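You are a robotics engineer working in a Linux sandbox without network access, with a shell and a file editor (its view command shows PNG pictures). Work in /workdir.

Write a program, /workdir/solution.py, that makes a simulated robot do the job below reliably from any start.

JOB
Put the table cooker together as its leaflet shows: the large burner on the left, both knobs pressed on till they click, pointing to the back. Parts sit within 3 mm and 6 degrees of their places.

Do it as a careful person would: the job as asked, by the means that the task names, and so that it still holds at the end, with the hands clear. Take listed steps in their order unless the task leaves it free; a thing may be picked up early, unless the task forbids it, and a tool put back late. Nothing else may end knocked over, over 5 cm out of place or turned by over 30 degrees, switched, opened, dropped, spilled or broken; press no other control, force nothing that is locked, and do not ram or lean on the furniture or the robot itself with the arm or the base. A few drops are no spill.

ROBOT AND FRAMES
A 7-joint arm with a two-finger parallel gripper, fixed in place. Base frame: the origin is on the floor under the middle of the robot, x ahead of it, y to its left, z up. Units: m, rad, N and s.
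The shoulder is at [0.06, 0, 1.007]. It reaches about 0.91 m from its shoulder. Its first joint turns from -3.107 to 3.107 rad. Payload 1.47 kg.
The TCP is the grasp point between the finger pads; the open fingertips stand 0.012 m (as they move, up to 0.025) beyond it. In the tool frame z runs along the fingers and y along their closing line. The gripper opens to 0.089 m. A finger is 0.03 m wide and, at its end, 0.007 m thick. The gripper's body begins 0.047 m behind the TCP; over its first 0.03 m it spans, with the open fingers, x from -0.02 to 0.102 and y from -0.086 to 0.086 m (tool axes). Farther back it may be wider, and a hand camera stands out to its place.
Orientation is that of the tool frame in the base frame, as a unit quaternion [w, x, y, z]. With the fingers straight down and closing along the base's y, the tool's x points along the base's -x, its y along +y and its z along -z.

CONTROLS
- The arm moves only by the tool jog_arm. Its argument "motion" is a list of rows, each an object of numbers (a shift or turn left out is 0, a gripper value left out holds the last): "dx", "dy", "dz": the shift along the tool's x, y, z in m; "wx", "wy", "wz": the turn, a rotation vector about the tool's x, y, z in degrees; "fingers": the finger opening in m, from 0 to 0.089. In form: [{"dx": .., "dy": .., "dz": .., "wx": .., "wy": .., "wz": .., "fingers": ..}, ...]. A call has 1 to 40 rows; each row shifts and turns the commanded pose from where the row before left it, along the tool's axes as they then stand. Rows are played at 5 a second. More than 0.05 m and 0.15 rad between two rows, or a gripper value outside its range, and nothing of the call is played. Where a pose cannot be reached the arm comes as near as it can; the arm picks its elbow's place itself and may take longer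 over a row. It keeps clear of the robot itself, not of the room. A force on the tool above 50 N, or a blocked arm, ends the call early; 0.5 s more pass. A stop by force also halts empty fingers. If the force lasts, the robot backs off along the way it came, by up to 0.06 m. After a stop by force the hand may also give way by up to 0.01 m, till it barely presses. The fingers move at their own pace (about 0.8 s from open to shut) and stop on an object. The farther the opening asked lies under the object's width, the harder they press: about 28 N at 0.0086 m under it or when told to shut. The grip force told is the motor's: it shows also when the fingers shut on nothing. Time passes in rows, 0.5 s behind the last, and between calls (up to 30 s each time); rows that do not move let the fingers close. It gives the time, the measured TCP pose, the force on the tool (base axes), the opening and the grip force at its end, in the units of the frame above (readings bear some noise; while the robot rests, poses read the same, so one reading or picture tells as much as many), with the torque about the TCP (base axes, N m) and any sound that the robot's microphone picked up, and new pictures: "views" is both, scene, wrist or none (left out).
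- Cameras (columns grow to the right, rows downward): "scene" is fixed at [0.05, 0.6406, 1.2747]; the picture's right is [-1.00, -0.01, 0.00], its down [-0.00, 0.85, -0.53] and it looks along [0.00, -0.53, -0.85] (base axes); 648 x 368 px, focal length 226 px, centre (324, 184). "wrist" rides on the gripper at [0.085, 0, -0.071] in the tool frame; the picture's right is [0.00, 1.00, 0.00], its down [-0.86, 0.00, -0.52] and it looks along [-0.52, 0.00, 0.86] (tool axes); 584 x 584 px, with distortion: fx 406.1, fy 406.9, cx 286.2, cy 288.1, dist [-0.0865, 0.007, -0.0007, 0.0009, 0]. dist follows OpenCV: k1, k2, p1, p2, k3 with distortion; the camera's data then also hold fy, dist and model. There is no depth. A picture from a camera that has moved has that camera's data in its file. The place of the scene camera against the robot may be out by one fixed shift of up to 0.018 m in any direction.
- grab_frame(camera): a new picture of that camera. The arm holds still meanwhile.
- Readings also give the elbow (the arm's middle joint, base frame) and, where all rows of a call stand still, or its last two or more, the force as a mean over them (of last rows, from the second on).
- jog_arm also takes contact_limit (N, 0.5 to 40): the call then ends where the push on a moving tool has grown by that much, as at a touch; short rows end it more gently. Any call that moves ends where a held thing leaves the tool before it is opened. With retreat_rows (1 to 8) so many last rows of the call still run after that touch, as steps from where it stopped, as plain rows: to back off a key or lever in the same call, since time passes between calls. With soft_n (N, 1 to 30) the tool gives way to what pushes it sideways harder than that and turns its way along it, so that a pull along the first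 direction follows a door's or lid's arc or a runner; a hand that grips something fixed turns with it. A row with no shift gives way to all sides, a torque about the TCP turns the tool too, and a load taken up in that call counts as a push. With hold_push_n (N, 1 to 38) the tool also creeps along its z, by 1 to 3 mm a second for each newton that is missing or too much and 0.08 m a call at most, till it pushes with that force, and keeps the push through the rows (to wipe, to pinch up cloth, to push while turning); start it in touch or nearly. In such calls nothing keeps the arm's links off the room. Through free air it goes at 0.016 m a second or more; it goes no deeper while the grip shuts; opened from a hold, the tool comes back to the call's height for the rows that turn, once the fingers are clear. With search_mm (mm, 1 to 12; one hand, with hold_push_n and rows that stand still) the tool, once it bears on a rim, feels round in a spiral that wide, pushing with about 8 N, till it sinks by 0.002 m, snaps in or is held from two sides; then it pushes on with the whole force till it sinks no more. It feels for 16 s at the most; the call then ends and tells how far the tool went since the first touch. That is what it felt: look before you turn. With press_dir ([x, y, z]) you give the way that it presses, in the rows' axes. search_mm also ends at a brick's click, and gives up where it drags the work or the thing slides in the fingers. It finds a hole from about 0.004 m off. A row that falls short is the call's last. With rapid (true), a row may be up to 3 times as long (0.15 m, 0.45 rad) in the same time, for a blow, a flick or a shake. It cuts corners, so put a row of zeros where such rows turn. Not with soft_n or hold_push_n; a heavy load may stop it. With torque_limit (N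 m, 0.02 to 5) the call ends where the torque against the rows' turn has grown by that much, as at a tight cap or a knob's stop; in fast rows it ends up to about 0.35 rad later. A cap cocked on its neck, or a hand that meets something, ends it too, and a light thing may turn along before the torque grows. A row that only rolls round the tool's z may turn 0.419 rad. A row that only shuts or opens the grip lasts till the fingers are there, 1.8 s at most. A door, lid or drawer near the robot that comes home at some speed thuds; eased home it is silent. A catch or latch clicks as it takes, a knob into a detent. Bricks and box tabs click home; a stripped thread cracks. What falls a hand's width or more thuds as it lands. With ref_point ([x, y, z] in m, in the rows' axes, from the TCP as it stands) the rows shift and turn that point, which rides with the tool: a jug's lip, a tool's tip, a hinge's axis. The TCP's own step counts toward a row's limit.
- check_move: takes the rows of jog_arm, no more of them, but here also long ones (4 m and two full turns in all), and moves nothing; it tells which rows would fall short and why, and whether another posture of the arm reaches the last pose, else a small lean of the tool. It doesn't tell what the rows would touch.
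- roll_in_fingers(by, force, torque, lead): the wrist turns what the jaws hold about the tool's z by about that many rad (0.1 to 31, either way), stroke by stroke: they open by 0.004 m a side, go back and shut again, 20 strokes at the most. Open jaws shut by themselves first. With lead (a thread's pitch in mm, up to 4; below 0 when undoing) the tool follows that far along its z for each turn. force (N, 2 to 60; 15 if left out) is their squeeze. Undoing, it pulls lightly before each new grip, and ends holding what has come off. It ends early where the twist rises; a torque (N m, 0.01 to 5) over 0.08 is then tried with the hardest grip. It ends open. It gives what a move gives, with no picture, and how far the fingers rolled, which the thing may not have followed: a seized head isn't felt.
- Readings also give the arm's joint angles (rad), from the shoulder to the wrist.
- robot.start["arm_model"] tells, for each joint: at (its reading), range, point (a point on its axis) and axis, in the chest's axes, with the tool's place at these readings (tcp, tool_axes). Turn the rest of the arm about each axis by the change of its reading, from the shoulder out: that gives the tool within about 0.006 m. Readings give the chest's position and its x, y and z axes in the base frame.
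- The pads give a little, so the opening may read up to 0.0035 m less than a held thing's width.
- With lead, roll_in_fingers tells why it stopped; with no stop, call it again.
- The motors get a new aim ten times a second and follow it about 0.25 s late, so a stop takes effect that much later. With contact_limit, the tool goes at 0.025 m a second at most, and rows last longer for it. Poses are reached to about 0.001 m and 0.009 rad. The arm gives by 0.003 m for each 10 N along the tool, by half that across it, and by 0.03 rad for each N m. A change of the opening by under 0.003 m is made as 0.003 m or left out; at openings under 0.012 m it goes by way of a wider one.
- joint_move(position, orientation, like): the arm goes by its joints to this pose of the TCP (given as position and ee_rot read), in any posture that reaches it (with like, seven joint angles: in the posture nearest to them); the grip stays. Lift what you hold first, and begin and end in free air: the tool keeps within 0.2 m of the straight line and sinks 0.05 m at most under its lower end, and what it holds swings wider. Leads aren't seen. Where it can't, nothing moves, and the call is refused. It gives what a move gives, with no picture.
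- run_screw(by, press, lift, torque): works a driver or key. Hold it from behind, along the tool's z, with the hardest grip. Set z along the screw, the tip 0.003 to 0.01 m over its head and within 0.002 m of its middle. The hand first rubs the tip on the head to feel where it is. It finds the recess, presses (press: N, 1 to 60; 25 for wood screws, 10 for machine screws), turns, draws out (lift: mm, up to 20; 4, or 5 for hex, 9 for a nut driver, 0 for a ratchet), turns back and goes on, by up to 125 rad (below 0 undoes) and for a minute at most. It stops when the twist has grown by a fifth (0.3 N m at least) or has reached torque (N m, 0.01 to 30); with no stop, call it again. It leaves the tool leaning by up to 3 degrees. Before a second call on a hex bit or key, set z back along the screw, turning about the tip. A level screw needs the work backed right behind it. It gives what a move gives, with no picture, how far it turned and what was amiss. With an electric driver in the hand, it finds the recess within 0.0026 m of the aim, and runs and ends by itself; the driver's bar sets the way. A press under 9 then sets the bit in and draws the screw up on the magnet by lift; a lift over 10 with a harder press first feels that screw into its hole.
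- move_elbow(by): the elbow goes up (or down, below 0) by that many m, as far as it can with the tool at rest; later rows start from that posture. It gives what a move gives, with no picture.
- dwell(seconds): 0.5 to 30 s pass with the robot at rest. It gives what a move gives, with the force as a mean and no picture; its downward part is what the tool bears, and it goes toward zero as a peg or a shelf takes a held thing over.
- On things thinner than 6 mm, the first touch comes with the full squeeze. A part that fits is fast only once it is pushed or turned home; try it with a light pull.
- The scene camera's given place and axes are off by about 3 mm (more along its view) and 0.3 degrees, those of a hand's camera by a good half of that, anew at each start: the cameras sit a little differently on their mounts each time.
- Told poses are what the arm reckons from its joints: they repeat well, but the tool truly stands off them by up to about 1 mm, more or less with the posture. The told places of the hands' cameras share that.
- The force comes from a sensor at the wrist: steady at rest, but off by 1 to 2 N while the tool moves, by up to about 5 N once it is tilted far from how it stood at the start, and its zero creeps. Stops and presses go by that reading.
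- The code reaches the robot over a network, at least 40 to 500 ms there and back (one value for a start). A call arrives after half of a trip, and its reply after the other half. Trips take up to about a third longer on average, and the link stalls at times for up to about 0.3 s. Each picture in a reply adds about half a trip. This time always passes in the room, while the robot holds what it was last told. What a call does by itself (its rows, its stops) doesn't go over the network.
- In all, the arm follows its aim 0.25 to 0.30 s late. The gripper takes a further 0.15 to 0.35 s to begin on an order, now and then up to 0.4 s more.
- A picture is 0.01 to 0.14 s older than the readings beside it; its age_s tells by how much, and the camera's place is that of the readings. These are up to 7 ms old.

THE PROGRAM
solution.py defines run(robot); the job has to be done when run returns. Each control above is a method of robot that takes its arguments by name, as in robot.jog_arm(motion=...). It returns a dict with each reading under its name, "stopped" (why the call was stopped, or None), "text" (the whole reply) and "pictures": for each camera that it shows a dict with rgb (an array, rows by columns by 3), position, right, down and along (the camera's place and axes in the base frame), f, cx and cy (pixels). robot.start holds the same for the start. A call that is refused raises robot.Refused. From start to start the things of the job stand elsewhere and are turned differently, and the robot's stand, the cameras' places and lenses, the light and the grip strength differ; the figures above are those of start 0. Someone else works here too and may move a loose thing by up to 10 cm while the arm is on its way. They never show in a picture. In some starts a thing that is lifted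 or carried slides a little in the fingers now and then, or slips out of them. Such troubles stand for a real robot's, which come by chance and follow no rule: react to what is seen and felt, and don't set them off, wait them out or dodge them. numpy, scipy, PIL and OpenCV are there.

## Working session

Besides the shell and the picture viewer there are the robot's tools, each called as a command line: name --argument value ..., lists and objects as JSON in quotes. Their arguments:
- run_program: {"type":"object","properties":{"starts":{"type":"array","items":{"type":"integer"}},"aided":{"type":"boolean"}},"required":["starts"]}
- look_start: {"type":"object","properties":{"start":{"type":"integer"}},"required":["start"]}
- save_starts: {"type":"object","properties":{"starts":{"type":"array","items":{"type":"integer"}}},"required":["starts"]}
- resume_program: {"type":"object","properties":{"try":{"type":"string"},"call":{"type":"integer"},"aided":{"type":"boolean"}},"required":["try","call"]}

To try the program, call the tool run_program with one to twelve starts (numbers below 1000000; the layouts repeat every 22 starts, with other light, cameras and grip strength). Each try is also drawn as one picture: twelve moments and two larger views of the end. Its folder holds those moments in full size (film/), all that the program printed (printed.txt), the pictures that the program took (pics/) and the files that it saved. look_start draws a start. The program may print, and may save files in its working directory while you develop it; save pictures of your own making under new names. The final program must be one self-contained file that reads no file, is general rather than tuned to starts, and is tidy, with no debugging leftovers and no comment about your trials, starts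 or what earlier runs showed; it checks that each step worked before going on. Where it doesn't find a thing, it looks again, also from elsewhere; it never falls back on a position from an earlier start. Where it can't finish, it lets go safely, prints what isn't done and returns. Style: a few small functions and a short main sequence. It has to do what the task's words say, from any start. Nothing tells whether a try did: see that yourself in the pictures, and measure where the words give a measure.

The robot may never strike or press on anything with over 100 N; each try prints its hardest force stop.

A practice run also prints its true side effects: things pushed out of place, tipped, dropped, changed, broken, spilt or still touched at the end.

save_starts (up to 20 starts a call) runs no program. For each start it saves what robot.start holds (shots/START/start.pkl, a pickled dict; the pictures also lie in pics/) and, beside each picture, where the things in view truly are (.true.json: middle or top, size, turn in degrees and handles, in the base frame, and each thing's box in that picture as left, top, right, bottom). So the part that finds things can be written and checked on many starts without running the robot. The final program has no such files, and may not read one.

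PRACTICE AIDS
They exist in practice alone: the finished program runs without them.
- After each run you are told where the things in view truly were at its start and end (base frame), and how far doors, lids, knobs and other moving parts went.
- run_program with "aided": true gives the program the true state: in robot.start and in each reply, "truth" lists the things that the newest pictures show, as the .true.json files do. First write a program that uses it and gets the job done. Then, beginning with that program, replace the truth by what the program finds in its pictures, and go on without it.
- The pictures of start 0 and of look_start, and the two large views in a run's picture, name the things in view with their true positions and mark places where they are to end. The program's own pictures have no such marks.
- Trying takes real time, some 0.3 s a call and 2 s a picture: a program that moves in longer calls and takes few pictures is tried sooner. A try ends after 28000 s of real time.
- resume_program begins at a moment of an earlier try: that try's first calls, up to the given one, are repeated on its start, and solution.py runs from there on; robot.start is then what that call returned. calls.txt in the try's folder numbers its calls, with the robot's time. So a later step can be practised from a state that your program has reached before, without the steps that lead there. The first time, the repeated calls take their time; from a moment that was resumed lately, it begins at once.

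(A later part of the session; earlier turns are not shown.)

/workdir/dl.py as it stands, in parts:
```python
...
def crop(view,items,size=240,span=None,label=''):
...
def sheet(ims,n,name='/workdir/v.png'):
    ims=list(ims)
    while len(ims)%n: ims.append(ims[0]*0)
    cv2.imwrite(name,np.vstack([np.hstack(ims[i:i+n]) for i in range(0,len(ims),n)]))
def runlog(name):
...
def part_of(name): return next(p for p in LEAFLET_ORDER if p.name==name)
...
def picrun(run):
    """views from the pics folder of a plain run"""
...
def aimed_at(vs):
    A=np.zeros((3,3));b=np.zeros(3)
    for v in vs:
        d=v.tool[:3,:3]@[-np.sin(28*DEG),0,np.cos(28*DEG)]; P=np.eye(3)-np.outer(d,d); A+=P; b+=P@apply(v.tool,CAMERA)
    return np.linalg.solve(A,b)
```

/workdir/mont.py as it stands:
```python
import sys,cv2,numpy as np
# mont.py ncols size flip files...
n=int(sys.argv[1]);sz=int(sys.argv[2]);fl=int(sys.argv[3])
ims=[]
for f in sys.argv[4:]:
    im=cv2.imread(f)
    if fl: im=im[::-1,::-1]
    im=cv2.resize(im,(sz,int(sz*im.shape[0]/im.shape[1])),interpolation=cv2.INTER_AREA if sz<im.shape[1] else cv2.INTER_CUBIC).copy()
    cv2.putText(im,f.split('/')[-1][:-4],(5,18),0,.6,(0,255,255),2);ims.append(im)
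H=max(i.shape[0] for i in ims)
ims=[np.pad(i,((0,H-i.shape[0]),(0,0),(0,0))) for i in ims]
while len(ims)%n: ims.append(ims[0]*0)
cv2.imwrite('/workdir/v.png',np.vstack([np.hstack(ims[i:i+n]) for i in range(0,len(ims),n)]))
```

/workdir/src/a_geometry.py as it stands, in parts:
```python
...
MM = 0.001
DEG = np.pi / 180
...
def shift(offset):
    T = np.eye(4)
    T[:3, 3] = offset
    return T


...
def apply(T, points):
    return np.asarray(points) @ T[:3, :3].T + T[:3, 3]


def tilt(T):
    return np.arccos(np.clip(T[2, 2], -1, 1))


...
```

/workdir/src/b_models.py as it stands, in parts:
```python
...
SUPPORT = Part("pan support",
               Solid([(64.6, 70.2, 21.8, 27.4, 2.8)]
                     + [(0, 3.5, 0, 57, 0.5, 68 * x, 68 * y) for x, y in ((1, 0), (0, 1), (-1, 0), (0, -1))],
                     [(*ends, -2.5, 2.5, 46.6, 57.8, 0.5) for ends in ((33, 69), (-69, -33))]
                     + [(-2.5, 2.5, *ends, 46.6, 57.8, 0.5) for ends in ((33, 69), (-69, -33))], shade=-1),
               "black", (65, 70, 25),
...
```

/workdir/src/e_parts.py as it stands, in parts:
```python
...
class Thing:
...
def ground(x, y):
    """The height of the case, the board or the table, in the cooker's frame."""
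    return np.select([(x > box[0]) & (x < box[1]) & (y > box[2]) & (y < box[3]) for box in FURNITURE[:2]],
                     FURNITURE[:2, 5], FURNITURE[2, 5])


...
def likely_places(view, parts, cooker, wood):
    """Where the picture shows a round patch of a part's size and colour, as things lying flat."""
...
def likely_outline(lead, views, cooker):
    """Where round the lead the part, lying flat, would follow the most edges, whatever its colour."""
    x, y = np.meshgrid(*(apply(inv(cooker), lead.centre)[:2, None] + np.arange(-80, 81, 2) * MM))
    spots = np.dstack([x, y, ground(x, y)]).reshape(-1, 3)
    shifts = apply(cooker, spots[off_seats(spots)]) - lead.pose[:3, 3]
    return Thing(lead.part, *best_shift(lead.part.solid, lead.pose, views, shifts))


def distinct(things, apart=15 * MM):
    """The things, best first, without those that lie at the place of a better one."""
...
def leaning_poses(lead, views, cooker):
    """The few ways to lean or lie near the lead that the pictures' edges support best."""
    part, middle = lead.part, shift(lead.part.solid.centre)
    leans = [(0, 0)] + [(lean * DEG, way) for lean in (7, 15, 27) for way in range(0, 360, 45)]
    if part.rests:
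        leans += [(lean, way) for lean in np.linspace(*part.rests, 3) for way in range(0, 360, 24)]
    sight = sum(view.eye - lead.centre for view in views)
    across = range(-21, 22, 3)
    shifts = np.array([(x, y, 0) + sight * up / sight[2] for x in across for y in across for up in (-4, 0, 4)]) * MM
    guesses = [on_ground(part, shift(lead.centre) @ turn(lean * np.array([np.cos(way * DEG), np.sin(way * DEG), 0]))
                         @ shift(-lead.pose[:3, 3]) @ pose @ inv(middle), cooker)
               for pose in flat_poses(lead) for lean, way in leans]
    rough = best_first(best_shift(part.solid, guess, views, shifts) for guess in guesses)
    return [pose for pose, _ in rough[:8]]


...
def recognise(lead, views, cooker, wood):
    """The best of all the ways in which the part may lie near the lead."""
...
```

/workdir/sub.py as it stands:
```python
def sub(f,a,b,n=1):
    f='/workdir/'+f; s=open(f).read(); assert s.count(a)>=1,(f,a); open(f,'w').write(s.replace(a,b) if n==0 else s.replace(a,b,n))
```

View /workdir/runs/019_start329/film.png

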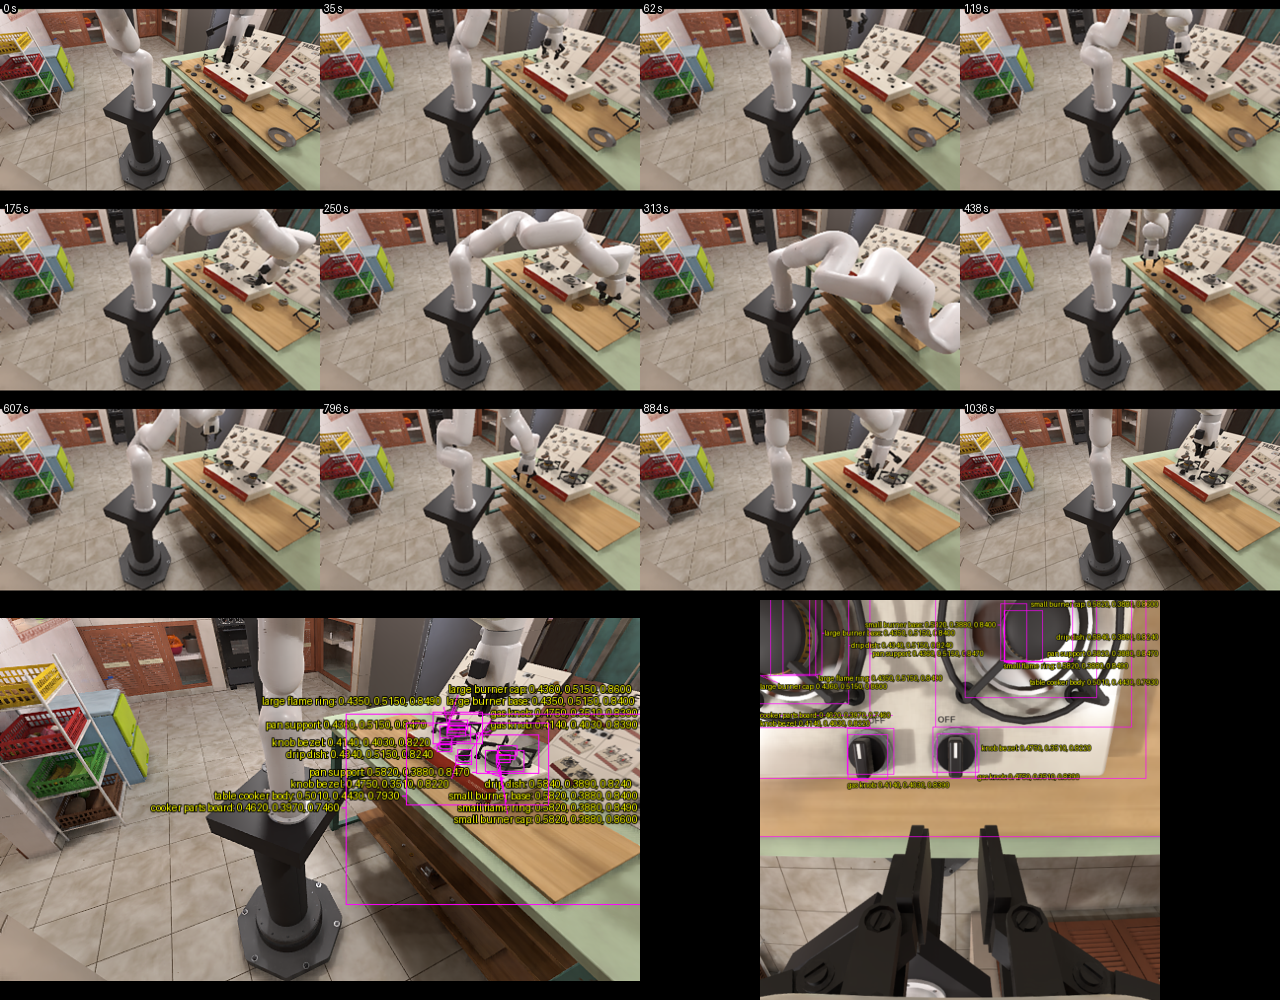

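run_program --starts '[352,353,355,356,357,358,359,360,361,362]'

```text
start 352: the program ran to its end; ended at 733 s after 359 calls; force stops 0; side effects: none; picture: runs/020_start352/film.png
truly, at the start (base frame, m): drip dish middle [0.155, 0.685, 0.758], turned 86.0 degrees; large burner base middle [0.326, 0.633, 0.773], turned 131.0 degrees; large flame ring middle [0.58, 0.128, 0.757], turned -50.0 degrees; large burner cap middle [0.523, 0.205, 0.758], turned -50.0 degrees; pan support middle [0.389, 0.781, 0.775], turned 126.0 degrees; knob bezel middle [0.356, 0.408, 0.756], turned -50.0 degrees; drip dish middle [0.706, 0.0, 0.758], turned 90.0 degrees; small burner base middle [0.685, 0.149, 0.773], turned 77.0 degrees; small flame ring middle [0.219, 0.518, 0.757], turned 61.0 degrees; small burner cap middle [0.307, 0.467, 0.758], turned -50.0 degrees; pan support middle [0.82, 0.232, 0.781], turned -36.0 degrees; knob bezel middle [0.474, 0.264, 0.756], turned -50.0 degrees; gas knob middle [0.395, 0.361, 0.765], turned -85.0 degrees; gas knob middle [0.435, 0.311, 0.765], turned -15.0 degrees
truly, at the end (base frame, m): drip dish middle [0.505, 0.537, 0.824], turned 41.0 degrees; large burner base middle [0.505, 0.536, 0.84], turned 118.0 degrees; large flame ring middle [0.505, 0.537, 0.849], turned -13.0 degrees; large burner cap middle [0.506, 0.537, 0.86], turned 9.0 degrees; pan support middle [0.505, 0.537, 0.847], turned 130.0 degrees; knob bezel middle [0.466, 0.43, 0.822], turned -90.0 degrees; drip dish middle [0.629, 0.387, 0.824], turned 149.0 degrees; small burner base middle [0.628, 0.386, 0.84], turned 98.0 degrees; small flame ring middle [0.628, 0.387, 0.849], turned 31.0 degrees; small burner cap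 middle [0.628, 0.387, 0.86], turned -80.0 degrees; pan support middle [0.629, 0.388, 0.847], turned -51.0 degrees; knob bezel middle [0.516, 0.368, 0.822], turned -7.0 degrees; gas knob middle [0.465, 0.429, 0.839], turned -51.0 degrees; gas knob middle [0.516, 0.368, 0.839], turned -50.0 degrees; table cooker body middle [0.558, 0.454, 0.793], turned -50.0 degrees; cooker parts board middle [0.512, 0.416, 0.746], turned -50.0 degrees

start 353: the program ran to its end; ended at 830 s after 368 calls; force stops 0; side effects: none; picture: runs/020_start353/film.png
truly, at the start (base frame, m): drip dish middle [0.151, 0.576, 0.758], turned 64.0 degrees; large burner base middle [0.289, 0.474, 0.773], turned -51.0 degrees; large flame ring middle [0.544, 0.021, 0.757], turned -149.0 degrees; large burner cap middle [0.519, 0.1, 0.758], turned -54.0 degrees; pan support middle [0.303, 0.665, 0.781], turned 149.0 degrees; knob bezel middle [0.315, 0.352, 0.756], turned -149.0 degrees; drip dish middle [0.694, -0.13, 0.757], turned 173.0 degrees; small burner base middle [0.61, 0.071, 0.773], turned -106.0 degrees; small flame ring middle [0.193, 0.377, 0.752], turned -116.0 degrees; small burner cap middle [0.254, 0.308, 0.754], turned 101.0 degrees; pan support middle [0.821, 0.062, 0.781], turned 62.0 degrees; knob bezel middle [0.453, 0.146, 0.756], turned -51.0 degrees; gas knob middle [0.374, 0.243, 0.765], turned -86.0 degrees; gas knob middle [0.415, 0.193, 0.765], turned -16.0 degrees
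truly, at the end (base frame, m): drip dish middle [0.487, 0.418, 0.824], turned 32.0 degrees; large burner base middle [0.487, 0.418, 0.84], turned -138.0 degrees; large flame ring middle [0.487, 0.419, 0.849], turned -82.0 degrees; large burner cap middle [0.486, 0.418, 0.86], turned -37.0 degrees; pan support middle [0.487, 0.418, 0.847], turned 129.0 degrees; knob bezel middle [0.446, 0.311, 0.822], turned -164.0 degrees; drip dish middle [0.609, 0.268, 0.824], turned -173.0 degrees; small burner base middle [0.609, 0.267, 0.84], turned -96.0 degrees; small flame ring middle [0.61, 0.267, 0.849], turned -151.0 degrees; small burner cap middle [0.61, 0.267, 0.86], turned 133.0 degrees; pan support middle [0.609, 0.268, 0.847], turned 39.0 degrees; knob bezel middle [0.497, 0.248, 0.822], turned -25.0 degrees; gas knob middle [0.446, 0.311, 0.839], turned -51.0 degrees; gas knob middle [0.496, 0.249, 0.839], turned -51.0 degrees; table cooker body middle [0.539, 0.335, 0.793], turned -51.0 degrees; cooker parts board middle [0.492, 0.297, 0.746], turned -51.0 degrees

start 355: the program ran to its end; ended at 778 s after 363 calls; force stops 0; side effects: none; picture: runs/020_start355/film.png
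truly, at the start (base frame, m): drip dish middle [0.047, 0.636, 0.758], turned 144.0 degrees; large burner base middle [0.2, 0.549, 0.773], turned -40.0 degrees; large flame ring middle [0.55, 0.142, 0.757], turned -40.0 degrees; large burner cap middle [0.48, 0.207, 0.758], turned -40.0 degrees; pan support middle [0.239, 0.759, 0.781], turned 71.0 degrees; knob bezel middle [0.28, 0.377, 0.756], turned -40.0 degrees; drip dish middle [0.69, 0.115, 0.758], turned 50.0 degrees; small burner base middle [0.605, 0.207, 0.773], turned -40.0 degrees; small flame ring middle [0.132, 0.434, 0.753], turned -152.0 degrees; small burner cap middle [0.185, 0.395, 0.756], turned -121.0 degrees; pan support middle [0.83, 0.262, 0.775], turned 111.0 degrees; knob bezel middle [0.422, 0.257, 0.756], turned -40.0 degrees; gas knob middle [0.326, 0.338, 0.765], turned -75.0 degrees; gas knob middle [0.375, 0.296, 0.765], turned -5.0 degrees; table cooker body middle [0.471, 0.459, 0.793], turned -40.0 degrees; cooker parts board middle [0.431, 0.413, 0.746], turned -40.0 degrees
truly, at the end (base frame, m): drip dish middle [0.404, 0.53, 0.824], turned 114.0 degrees; large burner base middle [0.404, 0.53, 0.84], turned -69.0 degrees; large flame ring middle [0.404, 0.531, 0.849], turned 2.0 degrees; large burner cap middle [0.404, 0.531, 0.86], turned -1.0 degrees; pan support middle [0.405, 0.531, 0.847], turned 50.0 degrees; knob bezel middle [0.384, 0.419, 0.822], turned -84.0 degrees; drip dish middle [0.552, 0.404, 0.824], turned 77.0 degrees; small burner base middle [0.552, 0.405, 0.84], turned -24.0 degrees; small flame ring middle [0.552, 0.404, 0.849], turned -159.0 degrees; small burner cap middle [0.553, 0.405, 0.86], turned 149.0 degrees; pan support middle [0.551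, 0.405, 0.847], turned 140.0 degrees; knob bezel middle [0.445, 0.366, 0.822], turned 9.0 degrees; gas knob middle [0.384, 0.418, 0.839], turned -40.0 degrees; gas knob middle [0.445, 0.366, 0.839], turned -40.0 degrees; table cooker body middle [0.471, 0.459, 0.793], turned -40.0 degrees; cooker parts board middle [0.432, 0.413, 0.746], turned -40.0 degrees

start 356: the program ran to its end; ended at 783 s after 362 calls; force stops 0; side effects: none; picture: runs/020_start356/film.png
truly, at the start (base frame, m): drip dish middle [0.206, 0.656, 0.758], turned -119.0 degrees; large burner base middle [0.281, 0.565, 0.773], turned -43.0 degrees; large flame ring middle [0.611, 0.142, 0.757], turned -43.0 degrees; large burner cap middle [0.545, 0.21, 0.758], turned -43.0 degrees; pan support middle [0.283, 0.794, 0.775], turned -138.0 degrees; knob bezel middle [0.319, 0.445, 0.756], turned -134.0 degrees; drip dish middle [0.737, 0.106, 0.758], turned -44.0 degrees; small burner base middle [0.671, 0.237, 0.773], turned 164.0 degrees; small flame ring middle [0.222, 0.523, 0.757], turned -65.0 degrees; small burner cap middle [0.261, 0.403, 0.754], turned -54.0 degrees; pan support middle [0.88, 0.237, 0.781], turned -142.0 degrees; knob bezel middle [0.488, 0.263, 0.756], turned -43.0 degrees; gas knob middle [0.397, 0.348, 0.765], turned -78.0 degrees; gas knob middle [0.444, 0.304, 0.765], turned -8.0 degrees; table cooker body middle [0.546, 0.462, 0.793], turned -43.0 degrees; cooker parts board middle [0.505, 0.417, 0.746], turned -43.0 degrees
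truly, at the end (base frame, m): drip dish middle [0.484, 0.538, 0.824], turned -149.0 degrees; large burner base middle [0.484, 0.536, 0.84], turned -72.0 degrees; large flame ring middle [0.484, 0.536, 0.849], turned 0.0 degrees; large burner cap middle [0.485, 0.536, 0.86], turned -1.0 degrees; pan support middle [0.484, 0.537, 0.847], turned -133.0 degrees; knob bezel middle [0.457, 0.425, 0.822], turned -145.0 degrees; drip dish middle [0.625, 0.405, 0.824], turned -15.0 degrees; small burner base middle [0.626, 0.404, 0.84], turned 159.0 degrees; small flame ring middle [0.626, 0.404, 0.849], turned -102.0 degrees; small burner cap middle [0.626, 0.405, 0.86], turned -96.0 degrees; pan support middle [0.626, 0.405, 0.847], turned -133.0 degrees; knob bezel middle [0.517, 0.371, 0.822], turned -12.0 degrees; gas knob middle [0.458, 0.425, 0.839], turned -43.0 degrees; gas knob middle [0.516, 0.371, 0.839], turned -43.0 degrees; table cooker body middle [0.547, 0.462, 0.793], turned -43.0 degrees; cooker parts board middle [0.505, 0.418, 0.746], turned -43.0 degrees

start 357: the program ran to its end; ended at 684 s after 354 calls; force stops 0; side effects: none; picture: runs/020_start357/film.png
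truly, at the start (base frame, m): drip dish middle [0.396, 0.464, 0.758], turned -120.0 degrees; large burner base middle [0.6, 0.322, 0.773], turned 118.0 degrees; large flame ring middle [0.477, -0.217, 0.757], turned -85.0 degrees; large burner cap middle [0.474, -0.122, 0.758], turned -85.0 degrees; pan support middle [0.61, 0.496, 0.775], turned -159.0 degrees; knob bezel middle [0.451, 0.14, 0.756], turned -85.0 degrees; drip dish middle [0.539, -0.36, 0.758], turned 6.0 degrees; small burner base middle [0.562, -0.264, 0.773], turned 77.0 degrees; small flame ring middle [0.401, 0.31, 0.757], turned -147.0 degrees; small burner cap middle [0.45, 0.235, 0.758], turned 61.0 degrees; pan support middle [0.685, -0.249, 0.781], turned 100.0 degrees; knob bezel middle [0.467, -0.045, 0.756], turned -85.0 degrees; gas knob middle [0.457, 0.08, 0.765], turned -120.0 degrees; gas knob middle [0.462, 0.016, 0.765], turned -50.0 degrees; table cooker body middle [0.644, 0.063, 0.793], turned -85.0 degrees; cooker parts board middle [0.584, 0.058, 0.746], turned -85.0 degrees
truly, at the end (base frame, m): drip dish middle [0.648, 0.161, 0.824], turned -166.0 degrees; large burner base middle [0.648, 0.161, 0.84], turned 109.0 degrees; large flame ring middle [0.648, 0.161, 0.849], turned -21.0 degrees; large burner cap middle [0.648, 0.161, 0.86], turned -27.0 degrees; pan support middle [0.648, 0.161, 0.847], turned -175.0 degrees; knob bezel middle [0.554, 0.096, 0.822], turned -136.0 degrees; drip dish middle [0.665, -0.032, 0.824], turned 37.0 degrees; small burner base middle [0.664, -0.033, 0.84], turned 95.0 degrees; small flame ring middle [0.664, -0.032, 0.849], turned 168.0 degrees; small burner cap middle [0.664, -0.033, 0.86], turned 25.0 degrees; pan support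 middle [0.664, -0.032, 0.847], turned 95.0 degrees; knob bezel middle [0.56, 0.016, 0.822], turned -46.0 degrees; gas knob middle [0.554, 0.096, 0.839], turned -85.0 degrees; gas knob middle [0.56, 0.016, 0.839], turned -85.0 degrees; table cooker body middle [0.644, 0.063, 0.793], turned -85.0 degrees; cooker parts board middle [0.584, 0.058, 0.746], turned -85.0 degrees

start 358: the program ran to its end; ended at 666 s after 360 calls; force stops 0; side effects: none; picture: runs/020_start358/film.png
truly, at the start (base frame, m): drip dish middle [0.43, 0.489, 0.758], turned -72.0 degrees; large burner base middle [0.496, 0.346, 0.773], turned -85.0 degrees; large flame ring middle [0.453, -0.189, 0.757], turned -85.0 degrees; large burner cap middle [0.451, -0.094, 0.758], turned -85.0 degrees; pan support middle [0.598, 0.485, 0.781], turned 86.0 degrees; knob bezel middle [0.43, 0.169, 0.756], turned -85.0 degrees; drip dish middle [0.482, -0.364, 0.758], turned 41.0 degrees; small burner base middle [0.529, -0.19, 0.773], turned -26.0 degrees; small flame ring middle [0.413, 0.37, 0.757], turned 145.0 degrees; small burner cap middle [0.445, 0.263, 0.758], turned 46.0 degrees; pan support middle [0.718, -0.32, 0.775], turned -93.0 degrees; knob bezel middle [0.445, -0.017, 0.756], turned -85.0 degrees; gas knob middle [0.435, 0.108, 0.765], turned -120.0 degrees; gas knob middle [0.44, 0.044, 0.765], turned -50.0 degrees
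truly, at the end (base frame, m): drip dish middle [0.626, 0.188, 0.824], turned -102.0 degrees; large burner base middle [0.626, 0.188, 0.84], turned -107.0 degrees; large flame ring middle [0.626, 0.188, 0.849], turned -32.0 degrees; large burner cap middle [0.627, 0.189, 0.86], turned -28.0 degrees; pan support middle [0.627, 0.187, 0.847], turned 94.0 degrees; knob bezel middle [0.532, 0.123, 0.822], turned -112.0 degrees; drip dish middle [0.643, -0.005, 0.824], turned 86.0 degrees; small burner base middle [0.641, -0.005, 0.84], turned -5.0 degrees; small flame ring middle [0.641, -0.005, 0.849], turned 98.0 degrees; small burner cap middle [0.642, -0.005, 0.86], turned 15.0 degrees; pan support middle [0.642, -0.005, 0.847], turned -85.0 degrees; knob bezel middle [0.538, 0.044, 0.822], turned -45.0 degrees; gas knob middle [0.532, 0.123, 0.839], turned -86.0 degrees; gas knob middle [0.538, 0.044, 0.839], turned -85.0 degrees; table cooker body middle [0.622, 0.09, 0.793], turned -85.0 degrees; cooker parts board middle [0.562, 0.086, 0.746], turned -85.0 degrees

start 359: the program ran to its end; ended at 722 s after 362 calls; force stops 0; side effects: none; picture: runs/020_start359/film.png
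truly, at the start (base frame, m): drip dish middle [-0.003, 0.624, 0.758], turned -41.0 degrees; large burner base middle [0.181, 0.566, 0.773], turned -38.0 degrees; large flame ring middle [0.548, 0.131, 0.757], turned -1.0 degrees; large burner cap middle [0.473, 0.234, 0.758], turned -38.0 degrees; pan support middle [0.245, 0.717, 0.781], turned 16.0 degrees; knob bezel middle [0.266, 0.397, 0.756], turned -38.0 degrees; drip dish middle [0.703, 0.084, 0.758], turned -129.0 degrees; small burner base middle [0.65, 0.195, 0.773], turned 107.0 degrees; small flame ring middle [0.081, 0.571, 0.757], turned 153.0 degrees; small burner cap middle [0.17, 0.437, 0.758], turned 5.0 degrees; pan support middle [0.802, 0.269, 0.781], turned 57.0 degrees; knob bezel middle [0.571, 0.247, 0.756], turned -165.0 degrees; gas knob middle [0.314, 0.359, 0.765], turned -73.0 degrees; gas knob middle [0.364, 0.319, 0.765], turned -3.0 degrees
truly, at the end (base frame, m): drip dish middle [0.386, 0.554, 0.824], turned -74.0 degrees; large burner base middle [0.385, 0.554, 0.84], turned -43.0 degrees; large flame ring middle [0.385, 0.554, 0.849], turned 58.0 degrees; large burner cap middle [0.385, 0.555, 0.86], turned 4.0 degrees; pan support middle [0.385, 0.554, 0.847], turned 51.0 degrees; knob bezel middle [0.369, 0.441, 0.822], turned -86.0 degrees; drip dish middle [0.538, 0.434, 0.824], turned -99.0 degrees; small burner base middle [0.537, 0.434, 0.84], turned 119.0 degrees; small flame ring middle [0.538, 0.434, 0.849], turned 107.0 degrees; small burner cap middle [0.537, 0.435, 0.86], turned -38.0 degrees; pan support middle [0.537, 0.434, 0.847], turned 52.0 degrees; knob bezel middle [0.432, 0.392, 0.822], turned -108.0 degrees; gas knob middle [0.369, 0.441, 0.839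], turned -38.0 degrees; gas knob middle [0.431, 0.391, 0.839], turned -38.0 degrees; table cooker body middle [0.454, 0.485, 0.793], turned -38.0 degrees; cooker parts board middle [0.417, 0.437, 0.746], turned -38.0 degrees

start 360: the program ran to its end; ended at 1224 s after 497 calls; force stops 0; side effects: none; picture: runs/020_start360/film.png
truly, at the start (base frame, m): drip dish middle [0.421, 0.465, 0.758], turned -174.0 degrees; large burner base middle [0.528, 0.345, 0.773], turned -87.0 degrees; large flame ring middle [0.516, -0.286, 0.757], turned -33.0 degrees; large burner cap middle [0.43, -0.164, 0.756], turned 33.0 degrees; pan support middle [0.699, 0.482, 0.775], turned 145.0 degrees; knob bezel middle [0.458, 0.168, 0.756], turned -87.0 degrees; drip dish middle [0.524, -0.411, 0.753], turned -88.0 degrees; small burner base middle [0.612, -0.194, 0.773], turned -96.0 degrees; small flame ring middle [0.521, 0.414, 0.757], turned 26.0 degrees; small burner cap middle [0.397, 0.266, 0.753], turned 129.0 degrees; pan support middle [0.703, -0.326, 0.781], turned -10.0 degrees; knob bezel middle [0.469, -0.017, 0.756], turned -87.0 degrees; gas knob middle [0.462, 0.107, 0.765], turned -122.0 degrees; gas knob middle [0.466, 0.043, 0.765], turned -52.0 degrees; table cooker body middle [0.649, 0.086, 0.793], turned -87.0 degrees; cooker parts board middle [0.589, 0.083, 0.746], turned -87.0 degrees
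truly, at the end (base frame, m): drip dish middle [0.655, 0.185, 0.824], turned 138.0 degrees; large burner base middle [0.655, 0.184, 0.84], turned -113.0 degrees; large flame ring middle [0.656, 0.184, 0.849], turned -72.0 degrees; large burner cap middle [0.655, 0.184, 0.86], turned 65.0 degrees; pan support middle [0.655, 0.185, 0.847], turned -177.0 degrees; knob bezel middle [0.56, 0.12, 0.822], turned -126.0 degrees; drip dish middle [0.668, -0.01, 0.824], turned -59.0 degrees; small burner base middle [0.666, -0.01, 0.84], turned -52.0 degrees; small flame ring middle [0.667, -0.011, 0.849], turned -16.0 degrees; small burner cap middle [0.666, -0.01, 0.86], turned 114.0 degrees; pan support middle [0.667, -0.01, 0.847], turned 3.0 degrees; knob bezel middle [0.565, 0.041, 0.822], turned -44.0 degrees; gas knob middle [0.56, 0.121, 0.839], turned -86.0 degrees; gas knob middle [0.564, 0.041, 0.839], turned -87.0 degrees; table cooker body middle [0.649, 0.086, 0.793], turned -87.0 degrees; cooker parts board middle [0.589, 0.083, 0.746], turned -87.0 degrees
The large flame ring slipped out of the fingers; looking for it.

start 361: the program ran to its end; ended at 749 s after 363 calls; force stops 0; side effects: none; picture: runs/020_start361/film.png
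truly, at the start (base frame, m): drip dish middle [0.041, 0.614, 0.758], turned 171.0 degrees; large burner base middle [0.215, 0.578, 0.773], turned -51.0 degrees; large flame ring middle [0.469, 0.11, 0.757], turned 135.0 degrees; large burner cap middle [0.429, 0.191, 0.758], turned -51.0 degrees; pan support middle [0.287, 0.714, 0.781], turned 74.0 degrees; knob bezel middle [0.262, 0.394, 0.756], turned -51.0 degrees; drip dish middle [0.544, 0.002, 0.758], turned -142.0 degrees; small burner base middle [0.589, 0.157, 0.773], turned -49.0 degrees; small flame ring middle [0.146, 0.491, 0.757], turned -37.0 degrees; small burner cap middle [0.214, 0.454, 0.758], turned -51.0 degrees; pan support middle [0.738, 0.172, 0.781], turned -144.0 degrees; knob bezel middle [0.38, 0.25, 0.756], turned -51.0 degrees; gas knob middle [0.301, 0.347, 0.765], turned -86.0 degrees; gas knob middle [0.341, 0.297, 0.765], turned -16.0 degrees
truly, at the end (base frame, m): drip dish middle [0.413, 0.522, 0.824], turned 142.0 degrees; large burner base middle [0.412, 0.523, 0.84], turned -70.0 degrees; large flame ring middle [0.412, 0.523, 0.849], turned -155.0 degrees; large burner cap middle [0.412, 0.523, 0.86], turned 8.0 degrees; pan support middle [0.412, 0.522, 0.847], turned 129.0 degrees; knob bezel middle [0.372, 0.415, 0.822], turned -75.0 degrees; drip dish middle [0.536, 0.372, 0.824], turned -97.0 degrees; small burner base middle [0.536, 0.372, 0.84], turned -27.0 degrees; small flame ring middle [0.536, 0.372, 0.849], turned -91.0 degrees; small burner cap middle [0.536, 0.372, 0.86], turned -96.0 degrees; pan support middle [0.535, 0.372, 0.847], turned -141.0 degrees; knob bezel middle [0.423, 0.353, 0.822], turned -8.0 degrees; gas knob middle [0.372, 0.415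, 0.839], turned -51.0 degrees; gas knob middle [0.422, 0.353, 0.839], turned -51.0 degrees; table cooker body middle [0.465, 0.44, 0.793], turned -51.0 degrees; cooker parts board middle [0.418, 0.401, 0.746], turned -51.0 degrees

start 362: the program ran to its end; ended at 715 s after 359 calls; force stops 0; side effects: none; picture: runs/020_start362/film.png
truly, at the start (base frame, m): drip dish middle [0.175, 0.694, 0.757], turned 27.0 degrees; large burner base middle [0.331, 0.573, 0.773], turned -49.0 degrees; large flame ring middle [0.593, 0.092, 0.757], turned 4.0 degrees; large burner cap middle [0.575, 0.201, 0.758], turned 101.0 degrees; pan support middle [0.369, 0.786, 0.775], turned 161.0 degrees; knob bezel middle [0.385, 0.391, 0.756], turned -49.0 degrees; drip dish middle [0.738, -0.025, 0.758], turned -142.0 degrees; small burner base middle [0.7, 0.165, 0.773], turned 171.0 degrees; small flame ring middle [0.282, 0.523, 0.757], turned -115.0 degrees; small burner cap middle [0.334, 0.449, 0.758], turned -49.0 degrees; pan support middle [0.858, 0.237, 0.781], turned 17.0 degrees; knob bezel middle [0.508, 0.252, 0.756], turned -49.0 degrees; gas knob middle [0.425, 0.345, 0.765], turned -84.0 degrees; gas knob middle [0.467, 0.297, 0.765], turned -14.0 degrees; table cooker body middle [0.585, 0.444, 0.793], turned -49.0 degrees; cooker parts board middle [0.54, 0.404, 0.746], turned -49.0 degrees
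truly, at the end (base frame, m): drip dish middle [0.531, 0.525, 0.824], turned 13.0 degrees; large burner base middle [0.53, 0.525, 0.84], turned -71.0 degrees; large flame ring middle [0.53, 0.526, 0.849], turned 40.0 degrees; large burner cap middle [0.53, 0.525, 0.86], turned 132.0 degrees; pan support middle [0.53, 0.525, 0.847], turned -138.0 degrees; knob bezel middle [0.494, 0.416, 0.822], turned -84.0 degrees; drip dish middle [0.659, 0.38, 0.824], turned -115.0 degrees; small burner base middle [0.659, 0.379, 0.84], turned -179.0 degrees; small flame ring middle [0.659, 0.379, 0.849], turned -152.0 degrees; small burner cap middle [0.658, 0.38, 0.86], turned -70.0 degrees; pan support middle [0.658, 0.379, 0.847], turned 41.0 degrees; knob bezel middle [0.547, 0.357, 0.822], turned -3.0 degrees; gas knob middle [0.493, 0.416, 0.839], turned -48.0 degrees; gas knob middle [0.546, 0.356, 0.839], turned -48.0 degrees; table cooker body middle [0.586, 0.444, 0.793], turned -49.0 degrees; cooker parts board middle [0.54, 0.404, 0.746], turned -49.0 degrees
```

```bash
cd /workdir && cmp solution.py runs/020_start360/solution.py && python - <<'E'
import numpy as np
D={352:"505 537 505 536 505 537 506 537 505 537 629 387 628 386 628 387 628 387 629 388 466 430 516 368 465 429 516 368 558 454 -50",
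353:"487 418 487 418 487 419 486 418 487 418 609 268 609 267 610 267 610 267 609 268 446 311 497 248 446 311 496 249 539 335 -51",
355:"404 530 404 530 404 531 404 531 405 531 552 404 552 405 552 404 553 405 551 405 384 419 445 366 384 418 445 366 471 459 -40",
356:"484 538 484 536 484 536 485 536 484 537 625 405 626 404 626 404 626 405 626 405 457 425 517 371 458 425 516 371 547 462 -43",
357:"648 161 648 161 648 161 648 161 648 161 665 -32 664 -33 664 -32 664 -33 664 -32 554 96 560 16 554 96 560 16 644 63 -85",
358:"626 188 626 188 626 188 627 189 627 187 643 -5 641 -5 641 -5 642 -5 642 -5 532 123 538 44 532 123 538 44 622 90 -85",
359:"386 554 385 554 385 554 385 555 385 554 538 434 537 434 538 434 537 435 537 434 369 441 432 392 369 441 431 391 454 485 -38",
360:"655 185 655 184 656 184 655 184 655 185 668 -10 666 -10 667 -11 666 -10 667 -10 560 120 565 41 560 121 564 41 649 86 -87",
361:"413 522 412 523 412 523 412 523 412 522 536 372 536 372 536 372 536 372 535 372 372 415 423 353 372 415 422 353 465 440 -51",
362:"531 525 530 525 530 526 530 525 530 525 659 380 659 379 659 379 658 380 658 379 494 416 547 357 493 416 546 356 586 444 -49"}
seat=np.array([-97+12j]*5+[97+12j]*5+[-40-87j,40-87j]*2)
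for k,s in D.items():
    v=np.array(s.split(),float); p=v[:-1:2]+1j*v[1:-1:2]
    e=abs((p[:-1]-p[-1])*np.exp(-1j*np.radians(v[-1]))-seat); print(k,'max offset %.1f mm'%e.max())
E
ls runs/020_start360/pics/*_wrist.png | wc -l; python mont.py 10 170 0 $(ls runs/020_start360/pics/*_wrist.png | sed -n '32,101p')
```

```text
352 max offset 2.1 mm
353 max offset 1.3 mm
355 max offset 2.2 mm
356 max offset 1.6 mm
357 max offset 0.9 mm
358 max offset 2.0 mm
359 max offset 1.3 mm
360 max offset 2.0 mm
361 max offset 1.6 mm
362 max offset 1.7 mm
147
```

View /workdir/v.png

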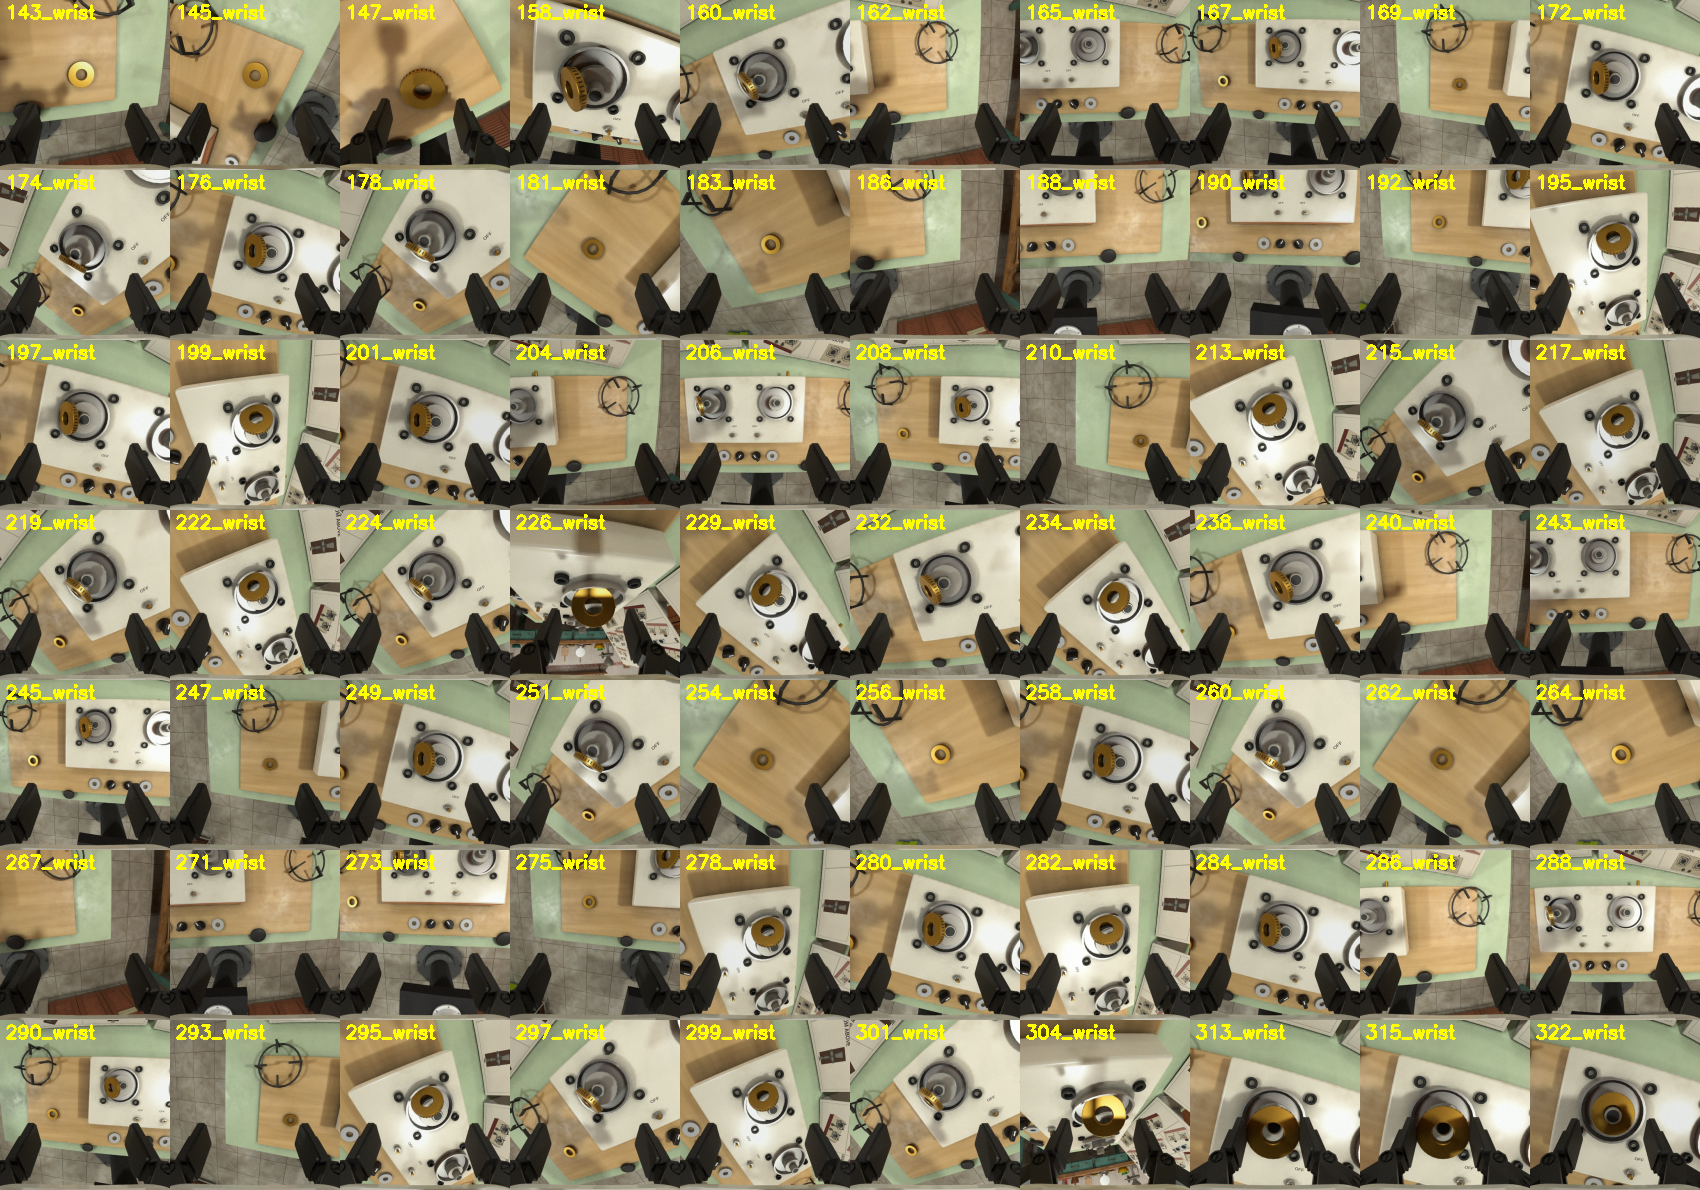

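```bash
cd /workdir && export OMP_NUM_THREADS=1 OPENBLAS_NUM_THREADS=1 && cat > t35.py <<'E'
from dl import *
import multiprocessing as mp
part=part_of('large flame ring')
V,C,wood=picrun('020_start360')
def work(p):
    a,b=p
    vs=[V[a],V[b]]; x,y,_=apply(inv(C),aimed_at(vs)); lead=Thing(part,C@shift([x,y,ground(x,y)]))
    places=[lead,*distinct(likely_places(vs[0],[part],C,wood))[:3],likely_outline(lead,vs,C)]
    ths=[recognise(p,vs,C,wood) for p in places]; t=max(ths,key=lambda t:t.score)
    print(a,' '.join('%.2f/T%.0f'%(t.score,tilt(t.pose)/DEG) for t in ths),(apply(inv(C),t.centre)/MM).round(),flush=True)
    return [crop(v,[(part.solid,t.pose)],220,label=f'{a} {t.score:.2f} T{tilt(t.pose)/DEG:.0f}') for v in vs]
r=mp.Pool(2).map(work,[(158,160),(172,174),(176,178),(195,197),(199,201),(213,215),(229,232),(234,238)])
sheet(sum(r[:4],[]),8)
E
python t35.py; python - <<'E'
from sub import sub
sub('src/e_parts.py','''    if part.rests:
        leans += [(lean, way) for lean in np.linspace(*part.rests, 3) for way in range(0, 360, 24)]
''','''    if part is not SUPPORT:
        steep = np.linspace(*(part.rests or (42 * DEG, 76 * DEG)), 3)
        leans += [(lean, way) for lean in steep for way in range(0, 360, 24)]
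''')
E
echo; python t35.py; python - <<'E'
import cv2,numpy as np,glob
top=cv2.imread('/workdir/v.png'); row=[]
for r in ('020_start360','020_start358','019_start329','020_start357'):
    f=sorted(glob.glob(f'/workdir/runs/{r}/film/*'))
    f=[x for x in f if 'wrist' in x] or sorted(glob.glob(f'/workdir/runs/{r}/pics/*_wrist.png'))
    im=cv2.imread(f[-1]); print(f[-1],im.shape); row.append(cv2.resize(im[:200,:200],(440,440),interpolation=cv2.INTER_CUBIC))
cv2.imwrite('/workdir/v.png',np.vstack([top,np.hstack(row)]))
E
```

```text
172 0.36/T19 0.24/T0 0.29/T0 [-97.   0.  20.]
158 0.22/T0 0.19/T0 0.19/T0 [-99.  -3.   5.]
195 0.26/T0 0.28/T0 0.24/T0 [-116.    4.    5.]
176 0.27/T0 0.33/T30 0.49/T25 0.38/T25 0.26/T0 [-339. -113.  -50.]
199 0.38/T24 0.37/T19 0.26/T0 [-94.   1.  16.]
213 0.34/T4 0.28/T0 0.31/T0 [-119.   -4.    7.]
229 0.26/T0 0.26/T0 0.27/T0 [-119.   -5.    5.]
234 0.36/T35 0.36/T34 0.26/T0 [-123.   -6.   27.]

172 0.36/T19 0.76/T55 0.77/T55 [-126.   -6.   26.]
158 0.22/T0 0.67/T55 0.19/T0 [-125.   -7.   26.]
195 0.26/T0 0.62/T56 0.62/T56 [-124.   -6.   26.]
176 0.63/T56 0.64/T56 0.49/T25 0.30/T61 0.62/T56 [-125.   -6.   26.]
199 0.64/T56 0.64/T56 0.64/T56 [-124.   -6.   26.]
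213 0.34/T4 0.70/T57 0.55/T60 [-125.   -6.   27.]
229 0.67/T56 0.66/T56 0.67/T56 [-124.   -6.   26.]
234 0.65/T56 0.65/T56 0.64/T56 [-124.   -6.   27.]
/workdir/runs/020_start360/pics/553_wrist.png (584, 584, 3)
/workdir/runs/020_start358/pics/407_wrist.png (584, 584, 3)
/workdir/runs/019_start329/pics/510_wrist.png (584, 584, 3)
/workdir/runs/020_start357/pics/402_wrist.png (584, 584, 3)
```

View /workdir/v.png

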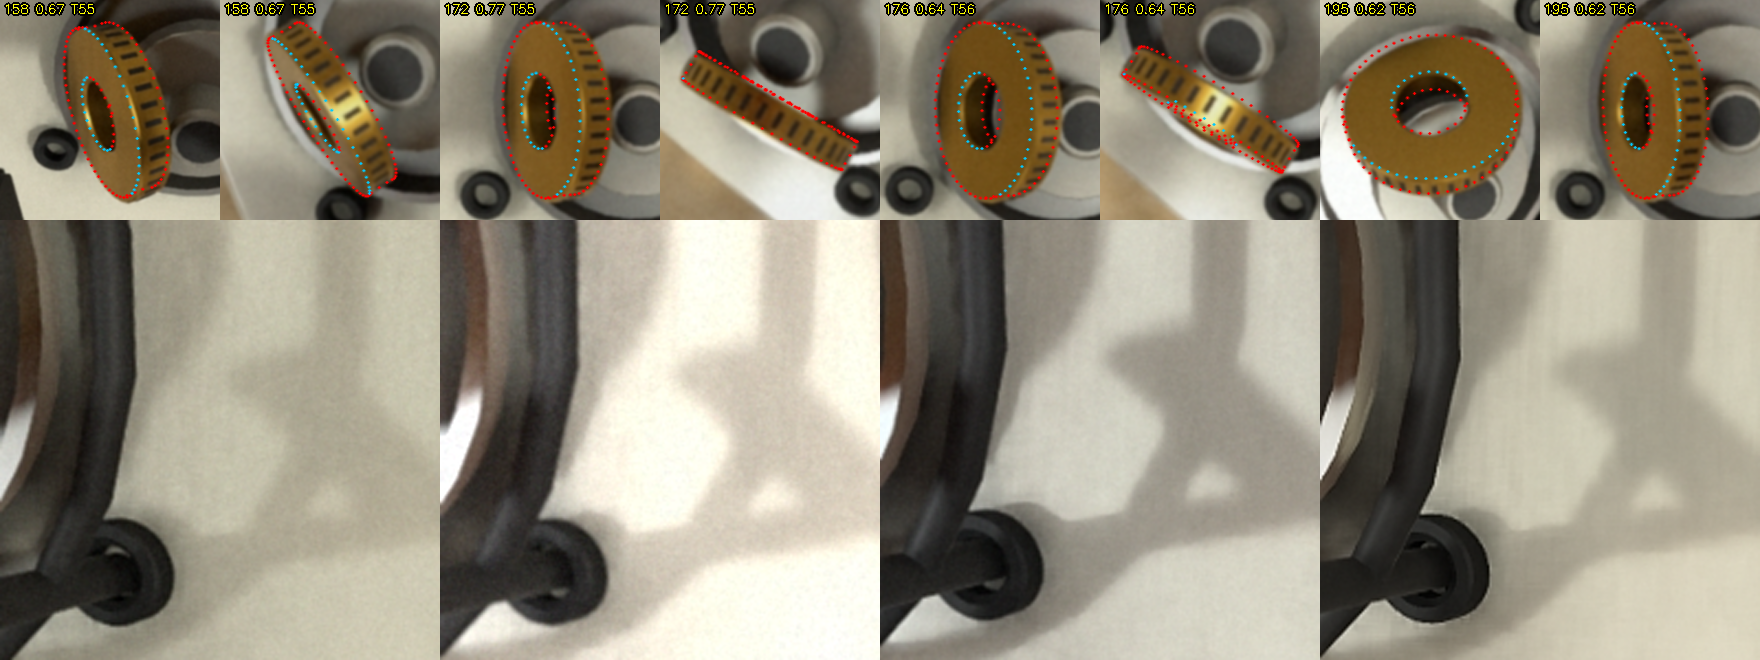

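```bash
cd /workdir && export OMP_NUM_THREADS=1 OPENBLAS_NUM_THREADS=1; python t31.py - "c['tilt']<=36 and 'support' not in c['name']" 3; timeout 420 python t13.py 014 a | tail -8
```

```text
- n 126 right 1.000 right&>.48 1.000 wrong&>.48 0.000 mean score 0.844 time 1.21
BAD start226 137 small flame ring tilt 4/0 err [-0.1  0.5  1.8] score 0.68 1.1s
BAD start228 194 small flame ring tilt 4/0 err [0.1 0.8 1.3] score 0.66 1.1s
BAD start229 143 small flame ring tilt 4/0 err [0.2 0.6 1.2] score 0.74 1.1s
BAD start233 137 small flame ring tilt 4/0 err [-1.3 -0.   1.2] score 0.63 1.1s
180 cases 4 bad
```

```bash
cd /workdir && export OMP_NUM_THREADS=1 OPENBLAS_NUM_THREADS=1 && cat > t36.py <<'E'
# replay logged recognise calls that found nothing: do any become false positives?
from dl import *
import multiprocessing as mp
TOP={'cap': 11.5, 'ish': 13, 'ort': 58, 'zel': 8, 'nob': 26.4, 'ase': 41, 'ing': 10}
def work(run):
    L=runlog(run); out=[]
    F=[f for f in L['fits'] if f['stack']==['recognise'] and f['share']<.48 and f['name'][-3:] in ('cap','ish','zel','ing')]
    for f in F[::len(F)//30+1]:
        vs=[L['views'][n] for n in f['n']]; t=recognise(Thing(part_of(f['name']),f['guess']),vs,L['cooker'],L['wood'])
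        c=apply(t.pose,[0,0,TOP[f['name'][-3:]]/2*MM]); e=min([norm(c-x['centre']) for x in vs[-1].truth or [] if x['name']==f['name']],default=1)
        out.append((round(t.score,2),round(f['share'],2),f['name'],'T%.0f'%(tilt(t.pose)/DEG),round(e/MM),run,f['n'][0]))
    return out
runs=sorted(f.split('/')[-2] for f in glob.glob('/workdir/runs/01[4-7]*/log.pkl'))
R=sorted((o for out in mp.Pool(2).map(work,runs,1) for o in out),reverse=True)
print(len(R),'replayed; now right >.39:',sum(r[0]>.39 and r[4]<4 for r in R),' wrong >.48:',sum(r[0]>.48 and r[4]>=4 for r in R),' wrong >.39:',sum(r[0]>.39 and r[4]>=4 for r in R),'(before',sum(r[1]>.39 for r in R),')')
for r in R[:12]: print(*r)
E
timeout 570 python t36.py
```

```text
(no output)
```

```bash
cd /workdir && ls && cmp solution.py old/final_019.py && wc -l solution.py && cat build.sh && ls src old
```

```text
build.sh
dev
dl.py
gu.py
gu2.py
hs.py
mont.py
old
pics
runs
shots
show.py
solution.py
src
start0
stats.py
sub.py
t1.py
t10.py
t11.py
t12.py
t13.py
t14.py
t15.py
t16.py
t17.py
t18.py
t19.py
t2.py
t20.py
t21.py
t22.py
t23.py
t24.py
t25.py
t26.py
t27.py
t28.py
t29.py
t3.py
t30.py
t31.py
t31a.py
t32.py
t33.py
t34.py
t34.txt
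t35.py
t36.py
t4.py
t5.py
t6.py
t7.py
t8.py
t9.py
tab.py
tab.txt
tab2.py
tf.pkl
v.png
var
1231 solution.py
#!/bin/sh
# build.sh [main file]
cd /workdir && cat src/[a-y]_*.py ${1:+dev/$1} > solution.py
old:
cal8.pkl
cal8b.pkl
core.py
final_016.py
final_019.py
fing.py
geo.py
geo1.py
geo2.py
geo3.py
geo4.py
geo5.py
lib0.py
m_scene_a.png
m_scene_b.png
m_wrist.png
prof.py
src_013
src_run010

src:
a_geometry.py
b_models.py
c_arm.py
d_vision.py
e_parts.py
f_plan.py
g_job.py
```

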